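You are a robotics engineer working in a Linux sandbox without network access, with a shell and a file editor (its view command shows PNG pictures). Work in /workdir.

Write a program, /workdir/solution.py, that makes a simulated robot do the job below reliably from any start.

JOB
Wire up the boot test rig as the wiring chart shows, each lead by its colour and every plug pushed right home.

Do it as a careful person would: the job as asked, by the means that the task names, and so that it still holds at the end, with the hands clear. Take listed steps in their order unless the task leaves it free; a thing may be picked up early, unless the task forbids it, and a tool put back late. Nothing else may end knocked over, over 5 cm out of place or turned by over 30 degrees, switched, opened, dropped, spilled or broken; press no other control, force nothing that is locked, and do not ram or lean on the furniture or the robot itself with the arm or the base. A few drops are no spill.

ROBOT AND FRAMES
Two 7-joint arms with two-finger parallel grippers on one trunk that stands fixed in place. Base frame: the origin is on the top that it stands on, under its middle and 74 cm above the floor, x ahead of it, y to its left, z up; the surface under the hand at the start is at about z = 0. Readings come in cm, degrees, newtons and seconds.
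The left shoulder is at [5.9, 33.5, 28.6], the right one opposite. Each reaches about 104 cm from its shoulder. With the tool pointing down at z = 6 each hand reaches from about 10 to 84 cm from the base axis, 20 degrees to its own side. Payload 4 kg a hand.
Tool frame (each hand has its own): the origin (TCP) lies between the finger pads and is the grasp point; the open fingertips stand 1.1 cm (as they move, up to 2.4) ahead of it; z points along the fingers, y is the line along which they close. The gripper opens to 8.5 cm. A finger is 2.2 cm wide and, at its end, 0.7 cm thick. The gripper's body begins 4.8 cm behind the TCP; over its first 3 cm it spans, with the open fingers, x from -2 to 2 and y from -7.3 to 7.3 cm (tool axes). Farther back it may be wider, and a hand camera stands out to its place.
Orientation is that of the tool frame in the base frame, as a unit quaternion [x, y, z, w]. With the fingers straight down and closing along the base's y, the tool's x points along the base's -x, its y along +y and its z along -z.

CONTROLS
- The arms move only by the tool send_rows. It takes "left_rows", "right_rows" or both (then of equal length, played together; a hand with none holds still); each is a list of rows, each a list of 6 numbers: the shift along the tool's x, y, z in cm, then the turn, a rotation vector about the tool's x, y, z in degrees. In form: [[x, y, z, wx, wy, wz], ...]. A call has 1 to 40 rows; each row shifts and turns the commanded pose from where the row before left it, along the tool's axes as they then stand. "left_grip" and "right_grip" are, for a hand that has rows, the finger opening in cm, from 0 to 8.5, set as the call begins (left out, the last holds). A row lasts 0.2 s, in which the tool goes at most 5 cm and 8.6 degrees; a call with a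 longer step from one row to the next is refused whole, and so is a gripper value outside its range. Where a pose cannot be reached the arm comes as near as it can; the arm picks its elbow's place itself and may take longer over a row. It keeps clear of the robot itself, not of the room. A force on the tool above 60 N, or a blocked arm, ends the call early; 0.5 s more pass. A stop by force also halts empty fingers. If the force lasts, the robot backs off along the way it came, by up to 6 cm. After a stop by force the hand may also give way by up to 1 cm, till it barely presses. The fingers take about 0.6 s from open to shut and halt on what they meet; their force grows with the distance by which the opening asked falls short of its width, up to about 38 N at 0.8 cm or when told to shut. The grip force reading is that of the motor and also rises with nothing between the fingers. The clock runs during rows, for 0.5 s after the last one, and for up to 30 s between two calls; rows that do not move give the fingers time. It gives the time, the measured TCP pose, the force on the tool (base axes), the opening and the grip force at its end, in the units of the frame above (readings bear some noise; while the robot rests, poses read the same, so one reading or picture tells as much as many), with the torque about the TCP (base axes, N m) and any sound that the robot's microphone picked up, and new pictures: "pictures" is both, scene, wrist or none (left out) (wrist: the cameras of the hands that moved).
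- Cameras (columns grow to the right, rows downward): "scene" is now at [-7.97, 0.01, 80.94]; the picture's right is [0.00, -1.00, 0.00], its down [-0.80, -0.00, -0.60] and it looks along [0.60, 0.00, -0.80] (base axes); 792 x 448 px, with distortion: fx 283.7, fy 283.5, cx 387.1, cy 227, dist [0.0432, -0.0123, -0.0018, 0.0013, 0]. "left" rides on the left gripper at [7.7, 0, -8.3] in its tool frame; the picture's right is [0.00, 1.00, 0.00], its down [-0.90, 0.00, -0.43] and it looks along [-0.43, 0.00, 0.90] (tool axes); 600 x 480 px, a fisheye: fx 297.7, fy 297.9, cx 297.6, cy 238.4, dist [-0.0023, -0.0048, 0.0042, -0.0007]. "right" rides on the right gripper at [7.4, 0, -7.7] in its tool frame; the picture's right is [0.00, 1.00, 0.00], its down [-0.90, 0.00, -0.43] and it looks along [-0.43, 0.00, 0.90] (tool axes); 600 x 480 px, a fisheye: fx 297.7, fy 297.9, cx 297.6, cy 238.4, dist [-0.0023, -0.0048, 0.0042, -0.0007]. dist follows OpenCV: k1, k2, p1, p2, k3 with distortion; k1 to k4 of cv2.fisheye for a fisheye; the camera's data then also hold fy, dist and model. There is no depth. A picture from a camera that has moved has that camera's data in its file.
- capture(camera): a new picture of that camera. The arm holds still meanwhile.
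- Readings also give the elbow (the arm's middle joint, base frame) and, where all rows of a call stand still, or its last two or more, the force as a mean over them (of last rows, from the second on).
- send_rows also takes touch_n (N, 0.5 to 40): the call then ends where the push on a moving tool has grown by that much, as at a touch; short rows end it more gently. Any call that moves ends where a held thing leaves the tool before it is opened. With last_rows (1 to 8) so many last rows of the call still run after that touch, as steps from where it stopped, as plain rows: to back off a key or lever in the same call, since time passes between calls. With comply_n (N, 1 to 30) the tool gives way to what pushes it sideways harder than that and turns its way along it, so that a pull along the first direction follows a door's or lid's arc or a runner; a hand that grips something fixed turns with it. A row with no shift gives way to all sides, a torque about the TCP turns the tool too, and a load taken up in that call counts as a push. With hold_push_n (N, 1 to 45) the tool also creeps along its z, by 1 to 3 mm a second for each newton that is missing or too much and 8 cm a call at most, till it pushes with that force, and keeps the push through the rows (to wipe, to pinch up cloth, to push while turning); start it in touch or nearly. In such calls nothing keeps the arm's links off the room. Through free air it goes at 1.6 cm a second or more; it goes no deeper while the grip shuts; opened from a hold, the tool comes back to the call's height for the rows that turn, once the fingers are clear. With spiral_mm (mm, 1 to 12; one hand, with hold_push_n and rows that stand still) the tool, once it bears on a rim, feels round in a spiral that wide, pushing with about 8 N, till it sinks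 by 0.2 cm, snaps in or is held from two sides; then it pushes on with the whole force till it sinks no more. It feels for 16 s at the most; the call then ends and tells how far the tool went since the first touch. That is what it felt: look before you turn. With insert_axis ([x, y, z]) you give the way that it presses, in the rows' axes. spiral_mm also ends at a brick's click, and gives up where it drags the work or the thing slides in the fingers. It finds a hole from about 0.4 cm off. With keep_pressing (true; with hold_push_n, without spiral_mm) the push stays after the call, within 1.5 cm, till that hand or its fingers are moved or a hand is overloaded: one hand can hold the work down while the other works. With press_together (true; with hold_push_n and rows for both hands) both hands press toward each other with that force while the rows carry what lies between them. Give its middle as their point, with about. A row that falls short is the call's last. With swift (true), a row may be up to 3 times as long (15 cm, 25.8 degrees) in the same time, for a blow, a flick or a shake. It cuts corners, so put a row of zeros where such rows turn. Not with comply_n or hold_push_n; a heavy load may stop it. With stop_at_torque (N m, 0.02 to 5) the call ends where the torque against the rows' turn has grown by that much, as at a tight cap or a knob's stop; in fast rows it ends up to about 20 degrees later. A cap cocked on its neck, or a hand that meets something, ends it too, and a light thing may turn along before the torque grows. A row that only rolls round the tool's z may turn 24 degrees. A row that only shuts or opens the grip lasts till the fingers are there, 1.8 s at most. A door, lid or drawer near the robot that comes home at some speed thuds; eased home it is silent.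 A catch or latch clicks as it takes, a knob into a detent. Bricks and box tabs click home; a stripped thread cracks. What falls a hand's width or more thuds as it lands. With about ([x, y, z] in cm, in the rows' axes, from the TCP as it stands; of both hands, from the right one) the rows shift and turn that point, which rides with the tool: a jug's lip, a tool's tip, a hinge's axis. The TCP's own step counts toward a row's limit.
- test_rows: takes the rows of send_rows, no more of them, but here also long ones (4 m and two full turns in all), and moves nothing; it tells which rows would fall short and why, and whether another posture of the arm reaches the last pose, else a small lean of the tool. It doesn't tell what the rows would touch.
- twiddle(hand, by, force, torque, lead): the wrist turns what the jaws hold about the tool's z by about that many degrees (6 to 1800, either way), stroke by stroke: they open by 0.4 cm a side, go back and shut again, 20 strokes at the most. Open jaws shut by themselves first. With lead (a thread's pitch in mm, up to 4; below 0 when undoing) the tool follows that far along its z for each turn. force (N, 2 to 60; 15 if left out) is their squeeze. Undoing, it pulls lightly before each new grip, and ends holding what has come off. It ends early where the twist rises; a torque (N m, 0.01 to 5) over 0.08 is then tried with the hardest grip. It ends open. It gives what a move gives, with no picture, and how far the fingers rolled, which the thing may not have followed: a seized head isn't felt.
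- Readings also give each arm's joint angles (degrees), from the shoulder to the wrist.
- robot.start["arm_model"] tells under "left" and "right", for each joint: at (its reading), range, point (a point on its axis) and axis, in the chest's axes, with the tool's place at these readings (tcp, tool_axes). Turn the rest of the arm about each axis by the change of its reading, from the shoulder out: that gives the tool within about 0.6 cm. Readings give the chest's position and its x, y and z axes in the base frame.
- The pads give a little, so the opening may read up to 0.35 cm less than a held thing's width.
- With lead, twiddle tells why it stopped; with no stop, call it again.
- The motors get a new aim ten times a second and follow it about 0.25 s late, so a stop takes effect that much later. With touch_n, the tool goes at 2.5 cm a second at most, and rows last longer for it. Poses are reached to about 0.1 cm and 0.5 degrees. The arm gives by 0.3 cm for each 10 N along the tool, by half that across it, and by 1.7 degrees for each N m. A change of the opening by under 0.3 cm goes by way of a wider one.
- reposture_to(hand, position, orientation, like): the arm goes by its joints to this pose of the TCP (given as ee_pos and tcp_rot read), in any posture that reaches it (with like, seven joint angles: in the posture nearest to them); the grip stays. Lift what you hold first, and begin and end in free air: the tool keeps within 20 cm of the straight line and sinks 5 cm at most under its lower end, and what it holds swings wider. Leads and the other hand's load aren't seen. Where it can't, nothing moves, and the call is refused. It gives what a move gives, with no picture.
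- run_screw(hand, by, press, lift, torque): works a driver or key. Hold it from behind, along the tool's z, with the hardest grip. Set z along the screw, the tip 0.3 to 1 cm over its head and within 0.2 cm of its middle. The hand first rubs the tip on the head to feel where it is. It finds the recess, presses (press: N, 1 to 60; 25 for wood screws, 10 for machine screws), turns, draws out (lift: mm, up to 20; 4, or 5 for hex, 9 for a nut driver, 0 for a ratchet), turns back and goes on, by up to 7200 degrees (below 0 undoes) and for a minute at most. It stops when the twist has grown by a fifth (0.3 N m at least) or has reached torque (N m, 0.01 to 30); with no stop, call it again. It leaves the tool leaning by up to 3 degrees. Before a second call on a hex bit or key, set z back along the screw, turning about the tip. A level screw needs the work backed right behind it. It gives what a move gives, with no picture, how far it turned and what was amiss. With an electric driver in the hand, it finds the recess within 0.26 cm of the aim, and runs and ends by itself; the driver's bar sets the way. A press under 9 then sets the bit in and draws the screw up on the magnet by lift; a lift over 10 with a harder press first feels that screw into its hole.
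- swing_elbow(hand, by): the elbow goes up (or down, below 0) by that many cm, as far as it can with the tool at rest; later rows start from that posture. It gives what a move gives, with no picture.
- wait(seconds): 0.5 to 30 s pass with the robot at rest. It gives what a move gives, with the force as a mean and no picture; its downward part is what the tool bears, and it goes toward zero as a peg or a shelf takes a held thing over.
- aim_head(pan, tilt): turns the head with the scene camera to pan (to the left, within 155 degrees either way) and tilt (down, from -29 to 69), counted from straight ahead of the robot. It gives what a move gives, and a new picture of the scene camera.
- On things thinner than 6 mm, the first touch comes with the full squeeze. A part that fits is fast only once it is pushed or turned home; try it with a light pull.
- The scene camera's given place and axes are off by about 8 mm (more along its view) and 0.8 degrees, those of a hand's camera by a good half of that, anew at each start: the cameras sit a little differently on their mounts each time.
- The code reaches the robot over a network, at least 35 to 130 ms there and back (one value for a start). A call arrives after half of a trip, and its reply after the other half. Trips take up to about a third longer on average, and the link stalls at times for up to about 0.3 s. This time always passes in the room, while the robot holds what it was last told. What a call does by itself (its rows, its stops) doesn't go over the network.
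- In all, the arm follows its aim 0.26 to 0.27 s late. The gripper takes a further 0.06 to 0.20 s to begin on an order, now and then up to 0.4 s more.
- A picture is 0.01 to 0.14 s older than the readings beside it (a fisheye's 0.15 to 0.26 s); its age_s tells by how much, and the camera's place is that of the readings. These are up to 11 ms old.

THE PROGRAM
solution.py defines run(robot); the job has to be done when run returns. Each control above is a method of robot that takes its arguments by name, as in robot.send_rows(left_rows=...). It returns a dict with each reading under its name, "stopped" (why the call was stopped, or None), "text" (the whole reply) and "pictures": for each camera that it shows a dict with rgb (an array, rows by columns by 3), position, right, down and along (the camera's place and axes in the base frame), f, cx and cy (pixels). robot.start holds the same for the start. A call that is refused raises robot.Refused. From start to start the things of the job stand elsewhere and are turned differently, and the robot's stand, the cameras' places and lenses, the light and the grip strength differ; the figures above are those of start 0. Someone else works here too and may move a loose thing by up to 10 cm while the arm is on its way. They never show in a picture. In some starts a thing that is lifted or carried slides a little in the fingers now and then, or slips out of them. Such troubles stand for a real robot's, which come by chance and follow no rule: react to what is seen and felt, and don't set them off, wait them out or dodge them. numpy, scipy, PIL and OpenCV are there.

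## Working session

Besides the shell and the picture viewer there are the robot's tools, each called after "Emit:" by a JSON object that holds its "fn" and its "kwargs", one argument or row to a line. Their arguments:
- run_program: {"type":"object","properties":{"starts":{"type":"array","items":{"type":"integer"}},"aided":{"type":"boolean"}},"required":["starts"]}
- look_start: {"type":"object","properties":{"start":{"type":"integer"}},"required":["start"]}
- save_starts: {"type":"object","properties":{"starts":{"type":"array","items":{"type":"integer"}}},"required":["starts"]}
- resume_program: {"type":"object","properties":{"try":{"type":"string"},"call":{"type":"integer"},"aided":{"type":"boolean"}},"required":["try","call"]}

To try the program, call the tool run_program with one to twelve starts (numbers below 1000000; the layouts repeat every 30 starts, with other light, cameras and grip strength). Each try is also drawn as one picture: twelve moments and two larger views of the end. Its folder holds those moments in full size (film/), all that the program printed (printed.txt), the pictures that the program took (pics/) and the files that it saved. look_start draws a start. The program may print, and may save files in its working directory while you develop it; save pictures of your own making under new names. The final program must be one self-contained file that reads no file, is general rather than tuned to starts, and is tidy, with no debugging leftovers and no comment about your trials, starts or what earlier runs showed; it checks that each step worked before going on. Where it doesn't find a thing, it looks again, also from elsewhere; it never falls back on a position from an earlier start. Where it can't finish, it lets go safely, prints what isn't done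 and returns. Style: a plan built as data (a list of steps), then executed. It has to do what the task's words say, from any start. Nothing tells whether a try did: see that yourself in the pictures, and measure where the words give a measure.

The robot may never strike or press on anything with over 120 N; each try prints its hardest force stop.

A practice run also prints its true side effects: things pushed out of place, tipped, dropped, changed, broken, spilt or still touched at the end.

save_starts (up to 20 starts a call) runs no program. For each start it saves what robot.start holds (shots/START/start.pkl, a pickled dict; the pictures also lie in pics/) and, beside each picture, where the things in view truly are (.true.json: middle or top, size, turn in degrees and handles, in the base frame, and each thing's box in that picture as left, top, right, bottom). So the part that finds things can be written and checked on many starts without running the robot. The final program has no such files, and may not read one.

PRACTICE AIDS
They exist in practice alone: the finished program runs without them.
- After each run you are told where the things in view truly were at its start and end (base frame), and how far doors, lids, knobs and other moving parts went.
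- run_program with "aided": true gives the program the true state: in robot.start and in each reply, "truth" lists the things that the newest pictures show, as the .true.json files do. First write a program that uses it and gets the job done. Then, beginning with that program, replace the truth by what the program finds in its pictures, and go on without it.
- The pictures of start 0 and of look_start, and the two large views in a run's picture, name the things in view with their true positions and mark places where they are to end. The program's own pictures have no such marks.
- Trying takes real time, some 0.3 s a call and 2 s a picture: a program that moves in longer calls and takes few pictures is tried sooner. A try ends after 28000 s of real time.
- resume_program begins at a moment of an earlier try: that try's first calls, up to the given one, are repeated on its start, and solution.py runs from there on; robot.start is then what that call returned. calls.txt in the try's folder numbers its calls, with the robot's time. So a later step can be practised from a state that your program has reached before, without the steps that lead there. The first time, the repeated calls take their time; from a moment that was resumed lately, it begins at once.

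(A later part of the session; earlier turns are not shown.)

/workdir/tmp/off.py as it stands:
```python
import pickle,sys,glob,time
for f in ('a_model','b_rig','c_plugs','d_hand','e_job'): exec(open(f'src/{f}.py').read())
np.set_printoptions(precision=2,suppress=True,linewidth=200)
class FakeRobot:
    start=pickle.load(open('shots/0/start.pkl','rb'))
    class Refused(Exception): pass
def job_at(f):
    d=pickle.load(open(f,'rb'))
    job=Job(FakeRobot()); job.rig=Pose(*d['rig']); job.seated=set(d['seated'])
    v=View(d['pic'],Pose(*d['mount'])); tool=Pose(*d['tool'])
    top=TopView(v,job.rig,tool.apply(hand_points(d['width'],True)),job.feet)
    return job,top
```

Emit:
{"fn": "run_program", "kwargs": {
  "starts": [112,113,114,115,116,117,118,119,120,121,122,123],
  "aided": false
}}

```text
start 112: the program ran to its end; ended at 408 s after 227 calls; force stops 0; side effects: none; picture: runs/027_start112/film.png
truly, at the start (base frame, cm): black lead middle [15.3, 20.5, 0.2]; black banana plug middle [24.2, 27.2, 0.6], turned -77.0 degrees; black banana plug middle [26.2, 18.4, 0.6], turned -77.0 degrees; red lead middle [21.4, -1.4, 0.3]; red banana plug middle [28.1, 7.9, 0.6], turned -58.0 degrees; red banana plug middle [32.4, -0.7, 0.6], turned -62.0 degrees; blue lead middle [30.2, 0.3, 0.2]; blue slim usb plug middle [40.8, 1.5, 0.4], turned -108.0 degrees; blue wide usb plug middle [38.2, -7.1, 0.5], turned -108.0 degrees; white lead middle [28.2, -18.7, 0.2]; white slim usb plug middle [37.9, -14.2, 0.4], turned -90.0 degrees; white wide usb plug middle [38.1, -23.2, 0.5], turned -90.0 degrees
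truly, at the end (base frame, cm): black lead middle [34.7, 13.4, 2.8]; black banana plug middle [44.0, 21.9, 5.0], turned -90.0 degrees; black banana plug middle [44.0, 5.0, 5.0], turned -90.0 degrees; red lead middle [34.7, 8.9, 2.6]; red banana plug middle [44.0, 17.1, 5.0], turned -90.0 degrees; red banana plug middle [44.0, 0.5, 5.0], turned -90.0 degrees; blue lead middle [34.3, -11.0, 2.9]; blue slim usb plug middle [43.5, -5.5, 5.1], turned -90.0 degrees; blue wide usb plug middle [43.6, -16.6, 5.1], turned -91.0 degrees; white lead middle [34.2, -27.5, 3.2]; white slim usb plug middle [43.5, -21.4, 5.1], turned -89.0 degrees; white wide usb plug middle [43.6, -33.5, 5.1], turned -90.0 degrees
Plug red into tester +: its plug didn't snap in
All eight plugs are home.

start 113: the program ran to its end; ended at 381 s after 205 calls; force stops 0; side effects: none; picture: runs/027_start113/film.png
truly, at the start (base frame, cm): black lead middle [19.9, 15.5, 0.3]; black banana plug middle [28.6, 22.4, 0.6], turned -75.0 degrees; black banana plug middle [30.9, 13.7, 0.6], turned -75.0 degrees; red lead middle [21.2, 12.0, 0.2]; red banana plug middle [31.0, 17.3, 0.6], turned -85.0 degrees; red banana plug middle [31.8, 8.3, 0.6], turned -85.0 degrees; blue lead middle [24.1, -2.8, 0.2]; blue slim usb plug middle [34.8, -3.6, 0.4], turned -119.0 degrees; blue wide usb plug middle [30.5, -11.5, 0.5], turned -119.0 degrees; white lead middle [23.7, -26.8, 0.2]; white slim usb plug middle [30.5, -18.6, 0.4], turned -65.0 degrees; white wide usb plug middle [34.5, -26.6, 0.5], turned -65.0 degrees
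truly, at the end (base frame, cm): black lead middle [29.7, 18.4, 2.8]; black banana plug middle [39.0, 26.9, 5.0], turned -90.0 degrees; black banana plug middle [39.0, 10.0, 5.0], turned -90.0 degrees; red lead middle [29.8, 13.9, 2.5]; red banana plug middle [39.0, 22.1, 5.0], turned -90.0 degrees; red banana plug middle [39.0, 5.5, 5.0], turned -90.0 degrees; blue lead middle [29.2, -6.1, 3.0]; blue slim usb plug middle [38.5, -0.5, 5.0], turned -90.0 degrees; blue wide usb plug middle [38.6, -11.6, 5.1], turned -90.0 degrees; white lead middle [29.3, -22.5, 3.1]; white slim usb plug middle [38.5, -16.4, 5.0], turned -90.0 degrees; white wide usb plug middle [38.6, -28.5, 5.1], turned -90.0 degrees
All eight plugs are home.

start 114: the program ran to its end; ended at 371 s after 206 calls; force stops 0; side effects: none; picture: runs/027_start114/film.png
truly, at the start (base frame, cm): black lead middle [24.8, 19.9, 0.2]; black banana plug middle [31.4, 28.9, 0.6], turned -60.0 degrees; black banana plug middle [35.8, 21.1, 0.6], turned -62.0 degrees; red lead middle [28.4, 11.6, 0.4]; red banana plug middle [38.8, 15.7, 0.6], turned -91.0 degrees; red banana plug middle [38.4, 6.6, 0.6], turned -93.0 degrees; blue lead middle [27.2, -11.8, 0.2]; blue slim usb plug middle [33.3, -3.0, 0.4], turned -60.0 degrees; blue wide usb plug middle [37.9, -10.7, 0.5], turned -60.0 degrees; white lead middle [28.3, -36.5, 0.2]; white slim usb plug middle [34.3, -27.6, 0.4], turned -59.0 degrees; white wide usb plug middle [39.0, -35.3, 0.5], turned -59.0 degrees
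truly, at the end (base frame, cm): black lead middle [34.7, 13.3, 2.8]; black banana plug middle [44.0, 21.9, 5.0], turned -89.0 degrees; black banana plug middle [44.0, 5.0, 5.0], turned -90.0 degrees; red lead middle [34.7, 8.8, 2.7]; red banana plug middle [44.0, 17.1, 5.0], turned -90.0 degrees; red banana plug middle [44.0, 0.5, 5.0], turned -90.0 degrees; blue lead middle [34.2, -11.1, 3.1]; blue slim usb plug middle [43.5, -5.5, 5.0], turned -90.0 degrees; blue wide usb plug middle [43.6, -16.6, 5.1], turned -90.0 degrees; white lead middle [34.3, -27.5, 3.0]; white slim usb plug middle [43.5, -21.4, 5.0], turned -90.0 degrees; white wide usb plug middle [43.6, -33.5, 5.1], turned -90.0 degrees
All eight plugs are home.

start 115: the program ran to its end; ended at 381 s after 202 calls; force stops 0; side effects: none; picture: runs/027_start115/film.png
truly, at the start (base frame, cm): black lead middle [18.0, 14.9, 0.2]; black banana plug middle [26.9, 21.5, 0.6], turned -77.0 degrees; black banana plug middle [28.9, 12.8, 0.6], turned -77.0 degrees; red lead middle [23.8, -0.4, 0.2]; red banana plug middle [34.9, -0.3, 0.6], turned -113.0 degrees; red banana plug middle [31.3, -8.6, 0.6], turned -113.0 degrees; blue lead middle [28.7, -17.5, 0.2]; blue slim usb plug middle [39.4, -18.0, 0.4], turned -118.0 degrees; blue wide usb plug middle [35.3, -26.1, 0.5], turned -118.0 degrees; white lead middle [24.3, -33.7, 0.2]; white slim usb plug middle [35.0, -32.8, 0.4], turned -110.0 degrees; white wide usb plug middle [32.1, -41.3, 0.5], turned -110.0 degrees
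truly, at the end (base frame, cm): black lead middle [34.7, 8.4, 2.8]; black banana plug middle [44.0, 16.9, 5.0], turned -90.0 degrees; black banana plug middle [44.0, 0.0, 5.0], turned -90.0 degrees; red lead middle [34.7, 3.9, 2.6]; red banana plug middle [44.0, 12.1, 5.0], turned -90.0 degrees; red banana plug middle [44.0, -4.5, 5.0], turned -90.0 degrees; blue lead middle [34.2, -16.1, 3.0]; blue slim usb plug middle [43.5, -10.5, 5.0], turned -90.0 degrees; blue wide usb plug middle [43.6, -21.6, 5.1], turned -90.0 degrees; white lead middle [34.3, -32.5, 3.0]; white slim usb plug middle [43.5, -26.4, 5.0], turned -90.0 degrees; white wide usb plug middle [43.6, -38.5, 5.1], turned -90.0 degrees
All eight plugs are home.

start 116: the program ran to its end; ended at 1308 s after 699 calls; force stops 0; side effects: none; picture: runs/027_start116/film.png
truly, at the start (base frame, cm): black lead middle [16.5, 24.1, 0.2]; black banana plug middle [27.6, 23.2, 0.6], turned -118.0 degrees; black banana plug middle [23.3, 15.3, 0.6], turned -118.0 degrees; red lead middle [17.3, 4.8, 0.2]; red banana plug middle [28.0, 7.8, 0.6], turned -98.0 degrees; red banana plug middle [26.7, -1.1, 0.6], turned -98.0 degrees; blue lead middle [19.2, -12.2, 0.2]; blue slim usb plug middle [29.9, -13.1, 0.4], turned -120.0 degrees; blue wide usb plug middle [25.5, -21.0, 0.5], turned -120.0 degrees; white lead middle [18.9, -34.7, 0.2]; white slim usb plug middle [25.7, -26.5, 0.4], turned -65.0 degrees; white wide usb plug middle [29.7, -34.6, 0.5], turned -65.0 degrees
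truly, at the end (base frame, cm): black lead middle [24.7, 8.3, 2.8]; black banana plug middle [34.0, 16.9, 5.0], turned -90.0 degrees; black banana plug middle [34.0, 0.0, 5.0], turned -90.0 degrees; red lead middle [24.7, 4.0, 2.7]; red banana plug middle [34.0, 12.1, 5.0], turned -90.0 degrees; red banana plug middle [34.0, -4.5, 5.0], turned -90.0 degrees; blue lead middle [21.5, -15.5, 1.1]; blue slim usb plug middle [22.3, -3.6, 0.4], turned -28.0 degrees; blue wide usb plug middle [33.5, -21.4, 5.0], turned -98.0 degrees; white lead middle [22.4, -20.4, 1.8]; white slim usb plug middle [33.5, -26.4, 5.1], turned -92.0 degrees; white wide usb plug middle [25.8, -15.4, 0.5], turned -41.0 degrees
Plug white into charger 5V: its plug lay out of reach
Plug white into meter IN: its plug lay out of reach
Plug white into meter IN: its plug lay out of reach
Plug white into meter IN: its plug lay out of reach
Grip the plug for meter IN: the fingers didn't get a square hold (they closed to 1.61 cm)
Plug white into meter IN: the left arm was stopped in row 2 (left hand): the held thing left the tool; the commanded pose is now the measured one
Plug white into meter IN: the fingers couldn't get at its plug
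Plug white into charger 5V: its plug lay out of reach
Plug white into meter IN: its plug lay out of reach
Plug white into meter IN: the fingers couldn't get at its plug
Plug white into meter IN: its plug lay out of reach
Plug white into meter IN: its plug lay out of reach
Plug white into meter IN: the fingers couldn't get at its plug
Plug white into charger 5V: its plug lay out of reach
Plug white into charger 5V: its plug lay out of reach
Plug white into charger 5V: its plug lay out of reach
Plug white into charger 5V: its plug lay out of reach
Plug white into charger 5V: the fingers couldn't get at its plug
Plug white into meter IN: its plug is nowhere to be seen
Not done: blue in tester USB, white in charger 5V

start 117: the program ran to its end; ended at 427 s after 235 calls; force stops 0; side effects: none; picture: runs/027_start117/film.png
truly, at the start (base frame, cm): black lead middle [13.7, 21.1, 0.2]; black banana plug middle [24.1, 25.3, 0.6], turned -92.0 degrees; black banana plug middle [23.8, 16.3, 0.6], turned -92.0 degrees; red lead middle [24.4, 1.0, 0.2]; red banana plug middle [34.0, 6.6, 0.6], turned -83.0 degrees; red banana plug middle [35.1, -2.3, 0.6], turned -83.0 degrees; blue lead middle [16.6, -14.0, 0.2]; blue slim usb plug middle [23.8, -6.0, 0.4], turned -67.0 degrees; blue wide usb plug middle [27.4, -14.3, 0.5], turned -67.0 degrees; white lead middle [18.3, -27.5, 0.2]; white slim usb plug middle [29.0, -28.5, 0.4], turned -120.0 degrees; white wide usb plug middle [24.6, -36.4, 0.5], turned -120.0 degrees
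truly, at the end (base frame, cm): black lead middle [29.7, 13.4, 2.8]; black banana plug middle [39.0, 21.9, 5.0], turned -90.0 degrees; black banana plug middle [39.0, 5.0, 5.0], turned -90.0 degrees; red lead middle [29.8, 8.9, 2.6]; red banana plug middle [39.0, 17.1, 5.0], turned -90.0 degrees; red banana plug middle [39.0, 0.5, 5.0], turned -90.0 degrees; blue lead middle [29.3, -11.1, 2.8]; blue slim usb plug middle [38.5, -5.5, 5.0], turned -90.0 degrees; blue wide usb plug middle [38.6, -16.6, 5.0], turned -90.0 degrees; white lead middle [29.3, -27.5, 2.8]; white slim usb plug middle [38.5, -21.4, 5.0], turned -90.0 degrees; white wide usb plug middle [38.6, -33.5, 5.0], turned -90.0 degrees
Plug white into charger 5V: its plug lay out of reach
All eight plugs are home.

start 118: the program ran to its end; ended at 401 s after 225 calls; force stops 0; side effects: none; picture: runs/027_start118/film.png
truly, at the start (base frame, cm): black lead middle [23.9, 14.8, 0.2]; black banana plug middle [32.4, 22.0, 0.6], turned -73.0 degrees; black banana plug middle [35.0, 13.4, 0.6], turned -73.0 degrees; red lead middle [23.7, 2.9, 0.2]; red banana plug middle [34.4, 6.1, 0.6], turned -97.0 degrees; red banana plug middle [33.3, -2.8, 0.6], turned -97.0 degrees; blue lead middle [20.5, -20.4, 0.3]; blue slim usb plug middle [31.0, -17.2, 0.4], turned -97.0 degrees; blue wide usb plug middle [29.4, -25.8, 0.5], turned -96.0 degrees; white lead middle [18.0, -29.8, 0.4]; white slim usb plug middle [28.6, -31.3, 0.4], turned -122.0 degrees; white wide usb plug middle [23.9, -38.9, 0.5], turned -123.0 degrees
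truly, at the end (base frame, cm): black lead middle [29.7, 8.4, 2.8]; black banana plug middle [39.0, 16.9, 5.0], turned -90.0 degrees; black banana plug middle [39.0, 0.0, 5.0], turned -90.0 degrees; red lead middle [29.7, 3.9, 2.7]; red banana plug middle [39.0, 12.1, 5.0], turned -90.0 degrees; red banana plug middle [39.0, -4.5, 5.0], turned -90.0 degrees; blue lead middle [29.6, -17.8, 2.9]; blue slim usb plug middle [38.5, -10.6, 5.0], turned -88.0 degrees; blue wide usb plug middle [38.6, -21.6, 5.1], turned -89.0 degrees; white lead middle [29.8, -29.9, 3.5]; white slim usb plug middle [38.5, -26.4, 5.0], turned -92.0 degrees; white wide usb plug middle [38.6, -38.5, 5.1], turned -90.0 degrees
Plug white into charger 5V: its plug lay out of reach
All eight plugs are home.

start 119: the program ran to its end; ended at 380 s after 212 calls; force stops 0; side effects: none; picture: runs/027_start119/film.png
truly, at the start (base frame, cm): black lead middle [21.5, 31.9, 0.2]; black banana plug middle [32.6, 32.2, 0.6], turned -113.0 degrees; black banana plug middle [29.2, 23.9, 0.6], turned -113.0 degrees; red lead middle [28.4, 18.1, 0.2]; red banana plug middle [39.5, 19.0, 0.6], turned -109.0 degrees; red banana plug middle [36.5, 10.5, 0.6], turned -109.0 degrees; blue lead middle [26.9, -7.0, 0.2]; blue slim usb plug middle [36.8, -2.9, 0.4], turned -92.0 degrees; blue wide usb plug middle [36.5, -11.9, 0.5], turned -92.0 degrees; white lead middle [24.3, -22.0, 0.2]; white slim usb plug middle [35.0, -22.2, 0.4], turned -116.0 degrees; white wide usb plug middle [31.2, -30.3, 0.5], turned -116.0 degrees
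truly, at the end (base frame, cm): black lead middle [34.7, 18.4, 2.8]; black banana plug middle [44.0, 26.9, 5.0], turned -90.0 degrees; black banana plug middle [44.0, 10.0, 5.0], turned -90.0 degrees; red lead middle [34.7, 13.8, 2.6]; red banana plug middle [44.0, 22.1, 5.0], turned -90.0 degrees; red banana plug middle [44.0, 5.5, 5.0], turned -90.0 degrees; blue lead middle [34.2, -6.1, 3.0]; blue slim usb plug middle [43.5, -0.5, 5.0], turned -90.0 degrees; blue wide usb plug middle [43.6, -11.6, 5.1], turned -90.0 degrees; white lead middle [34.3, -22.5, 3.1]; white slim usb plug middle [43.5, -16.4, 5.0], turned -90.0 degrees; white wide usb plug middle [43.6, -28.5, 5.1], turned -90.0 degrees
All eight plugs are home.

start 120: the program ran to its end; ended at 359 s after 204 calls; force stops 0; side effects: none; picture: runs/027_start120/film.png
truly, at the start (base frame, cm): black lead middle [27.0, 26.0, 0.2]; black banana plug middle [36.0, 32.7, 0.6], turned -77.0 degrees; black banana plug middle [37.9, 23.9, 0.6], turned -77.0 degrees; red lead middle [28.9, 8.7, 0.2]; red banana plug middle [39.1, 13.1, 0.6], turned -90.0 degrees; red banana plug middle [39.0, 4.1, 0.6], turned -90.0 degrees; blue lead middle [24.3, -8.4, 0.2]; blue slim usb plug middle [33.2, -2.3, 0.4], turned -81.0 degrees; blue wide usb plug middle [34.8, -11.2, 0.5], turned -81.0 degrees; white lead middle [27.9, -21.7, 0.2]; white slim usb plug middle [37.7, -17.5, 0.4], turned -92.0 degrees; white wide usb plug middle [37.5, -26.5, 0.5], turned -92.0 degrees
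truly, at the end (base frame, cm): black lead middle [34.8, 13.4, 2.7]; black banana plug middle [44.0, 21.9, 5.0], turned -90.0 degrees; black banana plug middle [44.0, 5.0, 5.0], turned -90.0 degrees; red lead middle [34.8, 8.9, 2.5]; red banana plug middle [44.0, 17.1, 5.0], turned -90.0 degrees; red banana plug middle [44.0, 0.5, 5.0], turned -90.0 degrees; blue lead middle [34.3, -11.1, 2.7]; blue slim usb plug middle [43.5, -5.5, 5.0], turned -90.0 degrees; blue wide usb plug middle [43.6, -16.6, 5.0], turned -90.0 degrees; white lead middle [34.3, -27.5, 2.8]; white slim usb plug middle [43.5, -21.4, 5.0], turned -90.0 degrees; white wide usb plug middle [43.6, -33.5, 5.0], turned -90.0 degrees
All eight plugs are home.

start 121: the program ran to its end; ended at 420 s after 227 calls; force stops 0; side effects: none; picture: runs/027_start121/film.png
truly, at the start (base frame, cm): black lead middle [23.2, 22.0, 0.2]; black banana plug middle [29.0, 31.5, 0.6], turned -55.0 degrees; black banana plug middle [34.2, 24.1, 0.6], turned -55.0 degrees; red lead middle [28.5, 9.6, 0.2]; red banana plug middle [39.6, 8.4, 0.6], turned -120.0 degrees; red banana plug middle [35.1, 0.6, 0.6], turned -120.0 degrees; blue lead middle [27.5, -9.2, 0.2]; blue slim usb plug middle [38.2, -8.8, 0.4], turned -113.0 degrees; blue wide usb plug middle [34.8, -17.1, 0.5], turned -113.0 degrees; white lead middle [20.7, -32.7, 0.2]; white slim usb plug middle [26.6, -23.8, 0.4], turned -59.0 degrees; white wide usb plug middle [31.5, -31.4, 0.5], turned -59.0 degrees
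truly, at the end (base frame, cm): black lead middle [34.7, 13.4, 2.8]; black banana plug middle [44.0, 21.9, 5.0], turned -90.0 degrees; black banana plug middle [44.0, 5.0, 5.0], turned -90.0 degrees; red lead middle [34.7, 8.9, 2.7]; red banana plug middle [44.0, 17.1, 5.0], turned -90.0 degrees; red banana plug middle [44.0, 0.5, 5.0], turned -91.0 degrees; blue lead middle [34.2, -11.1, 3.1]; blue slim usb plug middle [43.5, -5.5, 5.0], turned -90.0 degrees; blue wide usb plug middle [43.6, -16.6, 5.1], turned -90.0 degrees; white lead middle [34.3, -27.5, 3.0]; white slim usb plug middle [43.5, -21.4, 5.0], turned -90.0 degrees; white wide usb plug middle [43.6, -33.5, 5.1], turned -90.0 degrees
Plug white into meter IN: its plug lay out of reach
All eight plugs are home.

start 122: the program ran to its end; ended at 513 s after 271 calls; force stops 0; side effects: none; picture: runs/027_start122/film.png
truly, at the start (base frame, cm): black lead middle [19.5, 21.3, 0.2]; black banana plug middle [30.1, 24.9, 0.6], turned -95.0 degrees; black banana plug middle [29.2, 15.9, 0.6], turned -96.0 degrees; red lead middle [14.3, 7.1, 0.2]; red banana plug middle [25.1, 10.0, 0.6], turned -98.0 degrees; red banana plug middle [23.8, 1.1, 0.6], turned -98.0 degrees; blue lead middle [11.7, -11.0, 0.2]; blue slim usb plug middle [21.1, -6.0, 0.4], turned -87.0 degrees; blue wide usb plug middle [21.7, -15.0, 0.5], turned -87.0 degrees; white lead middle [19.0, -32.3, 0.2]; white slim usb plug middle [27.4, -25.6, 0.4], turned -76.0 degrees; white wide usb plug middle [29.6, -34.3, 0.5], turned -76.0 degrees
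truly, at the end (base frame, cm): black lead middle [24.7, 8.3, 2.8]; black banana plug middle [34.0, 16.9, 5.0], turned -90.0 degrees; black banana plug middle [34.0, 0.0, 5.0], turned -90.0 degrees; red lead middle [24.7, 3.8, 2.7]; red banana plug middle [34.0, 12.1, 5.0], turned -90.0 degrees; red banana plug middle [34.0, -4.5, 5.0], turned -90.0 degrees; blue lead middle [24.2, -16.1, 3.0]; blue slim usb plug middle [33.5, -10.5, 5.1], turned -90.0 degrees; blue wide usb plug middle [33.6, -21.6, 5.1], turned -90.0 degrees; white lead middle [24.3, -32.3, 3.1]; white slim usb plug middle [33.5, -26.3, 5.1], turned -92.0 degrees; white wide usb plug middle [33.6, -38.5, 5.1], turned -91.0 degrees
Plug black into supply -: its plug lay out of reach
Plug white into charger 5V: its plug lay out of reach
Plug white into meter IN: its plug lay out of reach
All eight plugs are home.

start 123: the program ran to its end; ended at 496 s after 270 calls; force stops 0; side effects: none; picture: runs/027_start123/film.png
truly, at the start (base frame, cm): black lead middle [24.9, 21.5, 0.2]; black banana plug middle [34.4, 27.2, 0.6], turned -83.0 degrees; black banana plug middle [35.5, 18.3, 0.6], turned -83.0 degrees; red lead middle [27.9, 7.2, 0.2]; red banana plug middle [37.4, 13.0, 0.6], turned -82.0 degrees; red banana plug middle [38.5, 4.0, 0.6], turned -82.0 degrees; blue lead middle [30.5, -14.4, 0.2]; blue slim usb plug middle [39.5, -8.5, 0.4], turned -82.0 degrees; blue wide usb plug middle [40.9, -17.4, 0.5], turned -82.0 degrees; white lead middle [19.1, -34.8, 0.2]; white slim usb plug middle [24.6, -25.6, 0.4], turned -56.0 degrees; white wide usb plug middle [29.8, -33.0, 0.5], turned -56.0 degrees
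truly, at the end (base frame, cm): black lead middle [34.7, 13.4, 2.8]; black banana plug middle [44.0, 21.9, 5.0], turned -90.0 degrees; black banana plug middle [44.0, 5.0, 5.0], turned -90.0 degrees; red lead middle [34.7, 8.9, 2.7]; red banana plug middle [44.0, 17.1, 5.0], turned -90.0 degrees; red banana plug middle [44.0, 0.5, 5.0], turned -90.0 degrees; blue lead middle [34.2, -11.1, 3.1]; blue slim usb plug middle [43.5, -5.5, 5.1], turned -90.0 degrees; blue wide usb plug middle [43.6, -16.6, 5.1], turned -90.0 degrees; white lead middle [34.3, -27.2, 2.9]; white slim usb plug middle [43.5, -21.4, 5.0], turned -90.0 degrees; white wide usb plug middle [43.6, -33.5, 5.1], turned -90.0 degrees
Plug white into meter IN: its plug lay out of reach
Plug white into meter IN: its plug lay out of reach
Plug white into charger 5V: its plug lay out of reach
All eight plugs are home.
```

View /workdir/runs/027_start116/film.png

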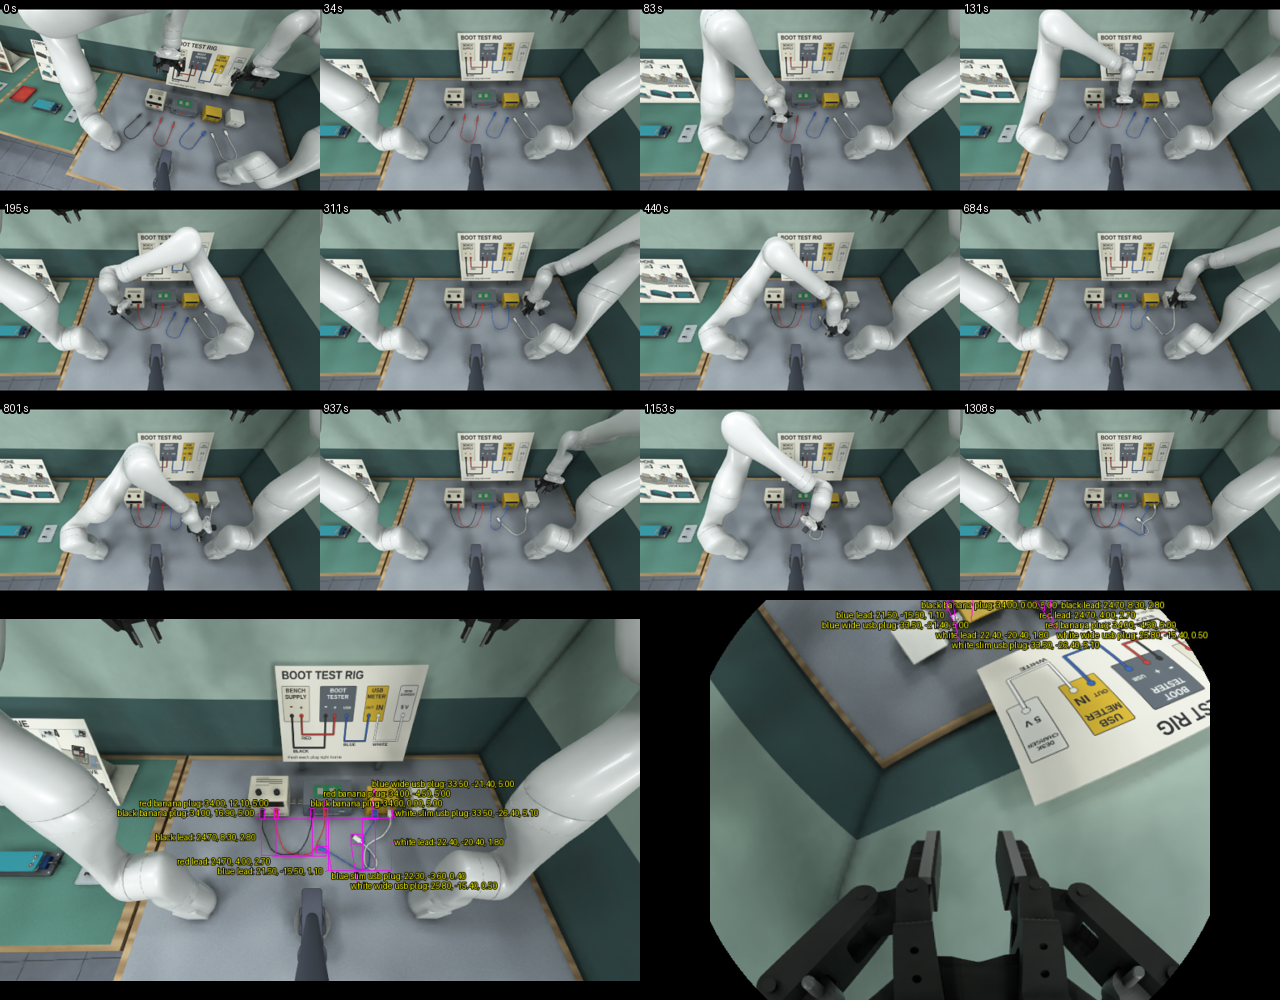

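```bash
cd /workdir && ls runs/027_start116/pics | wc -l && ls runs/027_start116/pics | head -150 | tr '\n' ' '; cat tmp/t11.py
```

```text
160
000_left.json 000_left.png 000_right.json 000_right.png 000_scene.json 000_scene.png 006_scene.json 006_scene.png 009_left.json 009_left.png 013_left.json 013_left.png 017_left.json 017_left.png 020_left.json 020_left.png 024_left.json 024_left.png 030_right.json 030_right.png 034_right.json 034_right.png 038_right.json 038_right.png 041_right.json 041_right.png 045_right.json 045_right.png 049_right.json 049_right.png 052_right.json 052_right.png 059_left.json 059_left.png 062_left.json 062_left.png 066_left.json 066_left.png 083_left.json 083_left.png 086_left.json 086_left.png 102_left.json 102_left.png 108_right.json 108_right.png 128_left.json 128_left.png 133_right.json 133_right.png 150_right.json 150_right.png 153_right.json 153_right.png 170_right.json 170_right.png 176_left.json 176_left.png 194_right.json 194_right.png 213_right.json 213_right.png 216_right.json 216_right.png 233_right.json 233_right.png 256_right.json 256_right.png 280_right.json 280_right.png 303_right.json 303_right.png 308_left.json 308_left.png 321_left.json 321_left.png 340_right.json 340_right.png 345_left.json 345_left.png 365_left.json 365_left.png 368_left.json 368_left.png 374_right.json 374_right.png 377_right.json 377_right.png 380_right.json 380_right.png 383_right.json 383_right.png 402_right.json 402_right.png 405_right.json 405_right.png 420_right.json 420_right.png 442_right.json 442_right.png 447_left.json 447_left.png 467_right.json 467_right.png 493_right.json 493_right.png 516_right.json 516_right.png 521_left.json 521_left.png 549_left.json 549_left.png 552_left.json 552_left.png 558_right.json 558_right.png 561_right.json 561_right.png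 564_right.json 564_right.png 567_right.json 567_right.png 590_right.json 590_right.png 593_right.json 593_right.png 613_right.json 613_right.png 635_right.json 635_right.png 657_right.json 657_right.png 660_right.json 660_right.png 683_right.json 683_right.png 686_right.json 686_right.png 689_right.json 689_right.png 692_right.json 692_right.png 695_right.json 695_right.png 698_right.json 698_right.png 721_right.json 721_right.png 726_left.json 726_left.png exec(open('tmp/off.py').read())
rigs={}
for s in range(30):
    st=pickle.load(open(f'shots/{s}/start.pkl','rb'))
    rigs[s]=rough_rig(View(st['pictures']['scene'])).place
pickle.dump(rigs,open('tmp/rigs.pkl','wb'))
for s,r in rigs.items(): print(s,r[:2],end='; ')
print()
def fmap(rigplace,name,seated,yaw=0):
    job=Job(FakeRobot()); job.rig=Pose(rigplace); job.seated=set(seated)
    kind=SOCKETS[name].kind; y0=job.seat(name).place[1]
    print(name,'rig',rigplace,'socket y',round(y0,1),'yaw',yaw)
    for x in np.arange(rigplace[0]-2,19,-2):
        row=''
        for y in np.arange(y0+20,y0-21,-2):
            g=job.plugging_grasps(kind,Pose((x,y,SHAPES[kind].height/2),turned(yaw)),name)
            sides={a.hand.side[0] for a in g}
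            row+=' '+('B' if len(sides)==2 else sides.pop() if sides else '.')
        print(f'{x:5.1f}',row)
fmap((35.02,-4.5,0),'meter IN',['meter OUT','charger 5V'])
fmap((35.02,-4.5,0),'charger 5V',[])
fmap((34.96,10.5,0),'supply -',['supply +'])
```

```bash
cd /workdir && cat > tmp/sheet.py <<'EOF'
import sys,glob,cv2,numpy as np
run,out,cols=sys.argv[1],sys.argv[2],int(sys.argv[3])
ims=[]
for n in sys.argv[4:]:
    f=glob.glob(f'runs/{run}/pics/{n}_*.png')[0]
    im=cv2.imread(f)[0:320,60:540]; im=cv2.resize(im,None,fx=0.8,fy=0.8,interpolation=cv2.INTER_AREA)[::-1,::-1].copy()
    cv2.putText(im,f.split('/')[-1][:-4],(3,14),0,0.5,(0,255,255),1); ims.append(im)
while len(ims)%cols: ims.append(np.zeros_like(ims[0]))
cv2.imwrite(out,np.vstack([np.hstack(ims[i:i+cols]) for i in range(0,len(ims),cols)]))
EOF
python tmp/sheet.py 027_start116 tmp/v.png 4 213 233 256 280 303 340 374 402 420 442 467 493 516 558 590 613; python tmp/t11.py | tail -n +2 | head -22
```

```text
meter IN rig (35.02, -4.5, 0) socket y -26.4 yaw 0
 33.0  l l l l l . . . . . . . . . . . . . . . .
 31.0  l l l l l l . . . . . . . . . . . . . . .
 29.0  l l l l l l l l l . . . . . . . . . . . .
 27.0  l l l l l l l l . . . . . . . . . . . . .
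 25.0  l l l l l l l . . . . . . . . . . . . . .
 23.0  l l l l l l . . . . . . . . . . . . . . .
 21.0  l l l l l . . . . . . . . . . . . . . . .
 19.0  l l l l . . . . . . . . . . . . . . . . .
charger 5V rig (35.02, -4.5, 0) socket y -38.5 yaw 0
 33.0  r r r r r r r r r r r r r r r r . . . . .
 31.0  r r r r . . . . . . . . r r r r . . . . .
 29.0  r r . . . . . . . . . . . . r . . . . . .
 27.0  . . . . . . . . . . . . . . . . . . . . .
 25.0  . . . . . . . . . . . . . . . . . . . . .
 23.0  . . . . . . . . . . . . . . . . . . . . .
 21.0  . . . . . . . . . . . . . . . . . . . . .
 19.0  . . . . . . . . . . . . . . . . . . . . .
supply - rig (34.96, 10.5, 0) socket y 31.9 yaw 0
 33.0  . . . . . . . . . . . . . . . . r r r r r
 31.0  . . . . . . . . . . . . . . . r r r r r r
 29.0  . . . . . . . . . . . . . . . r r r r r r
```

View /workdir/tmp/v.png

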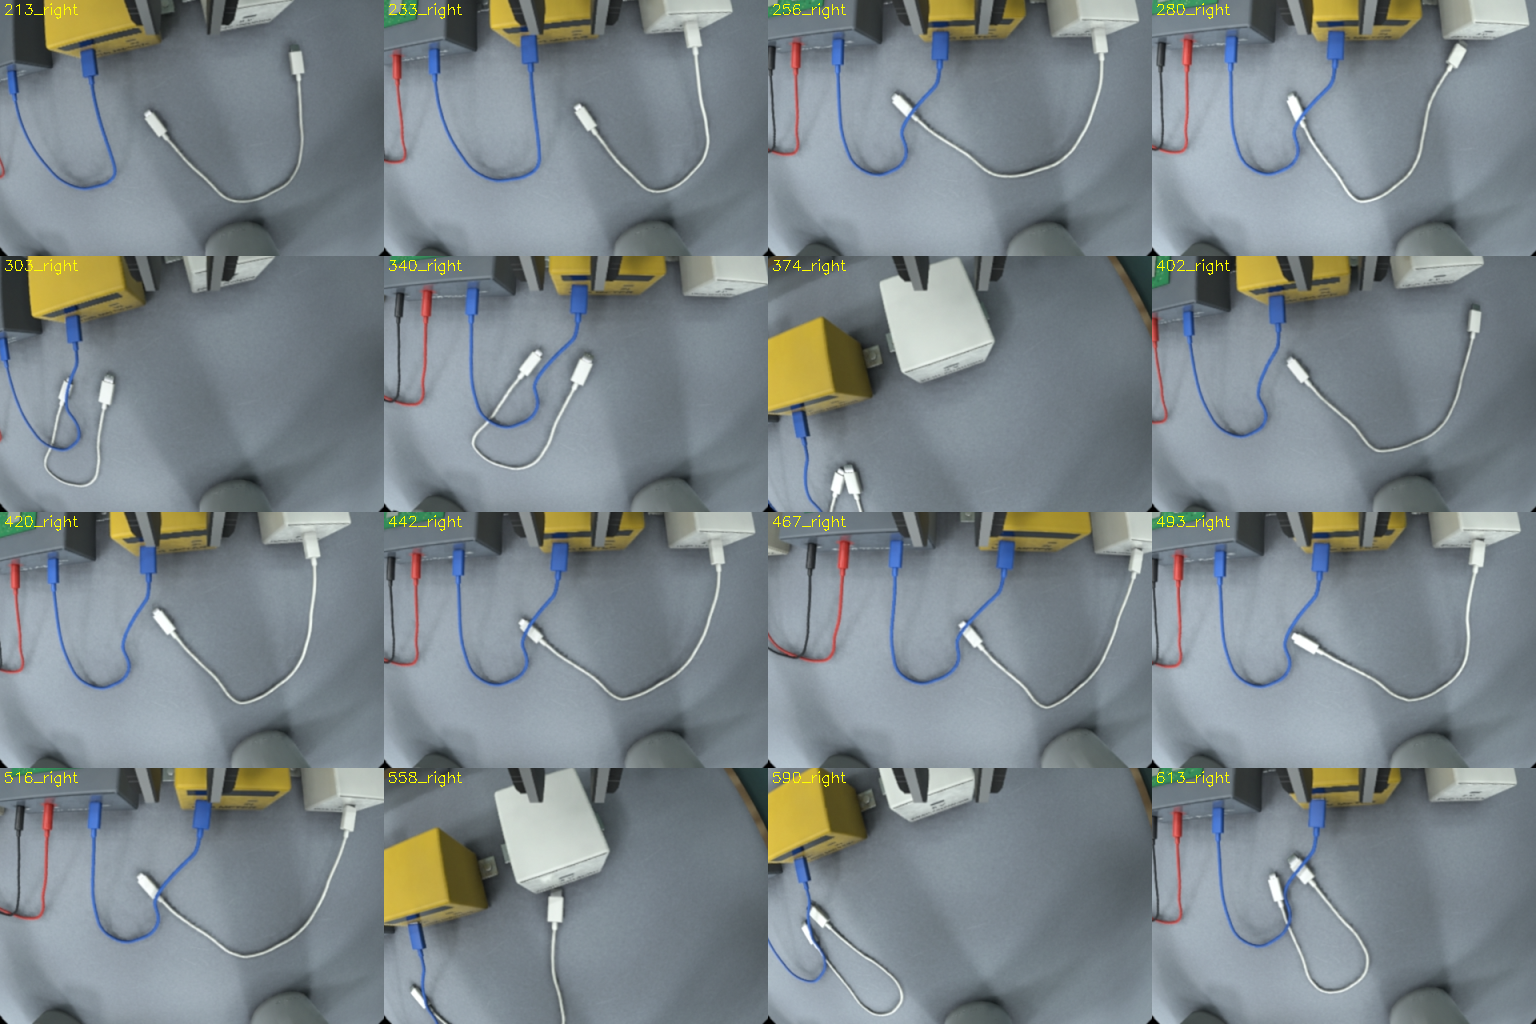

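```bash
cd /workdir; md5sum solution.py tmp/final_v1.py; wc -l src/*; ls; ls tries 2>/dev/null | tail -30
```

```text
c7356e1502f988e129a3accecf31d5f5  solution.py
c7356e1502f988e129a3accecf31d5f5  tmp/final_v1.py
  173 src/a_model.py
  137 src/b_rig.py
  220 src/c_plugs.py
  142 src/d_hand.py
   74 src/dev_log.py
   61 src/dev_truth.py
  507 src/e_job.py
 1314 total
build.sh
lib0.py
main.py
pics
runs
shots
solution.py
src
src_bak_1919
start0
tmp
```

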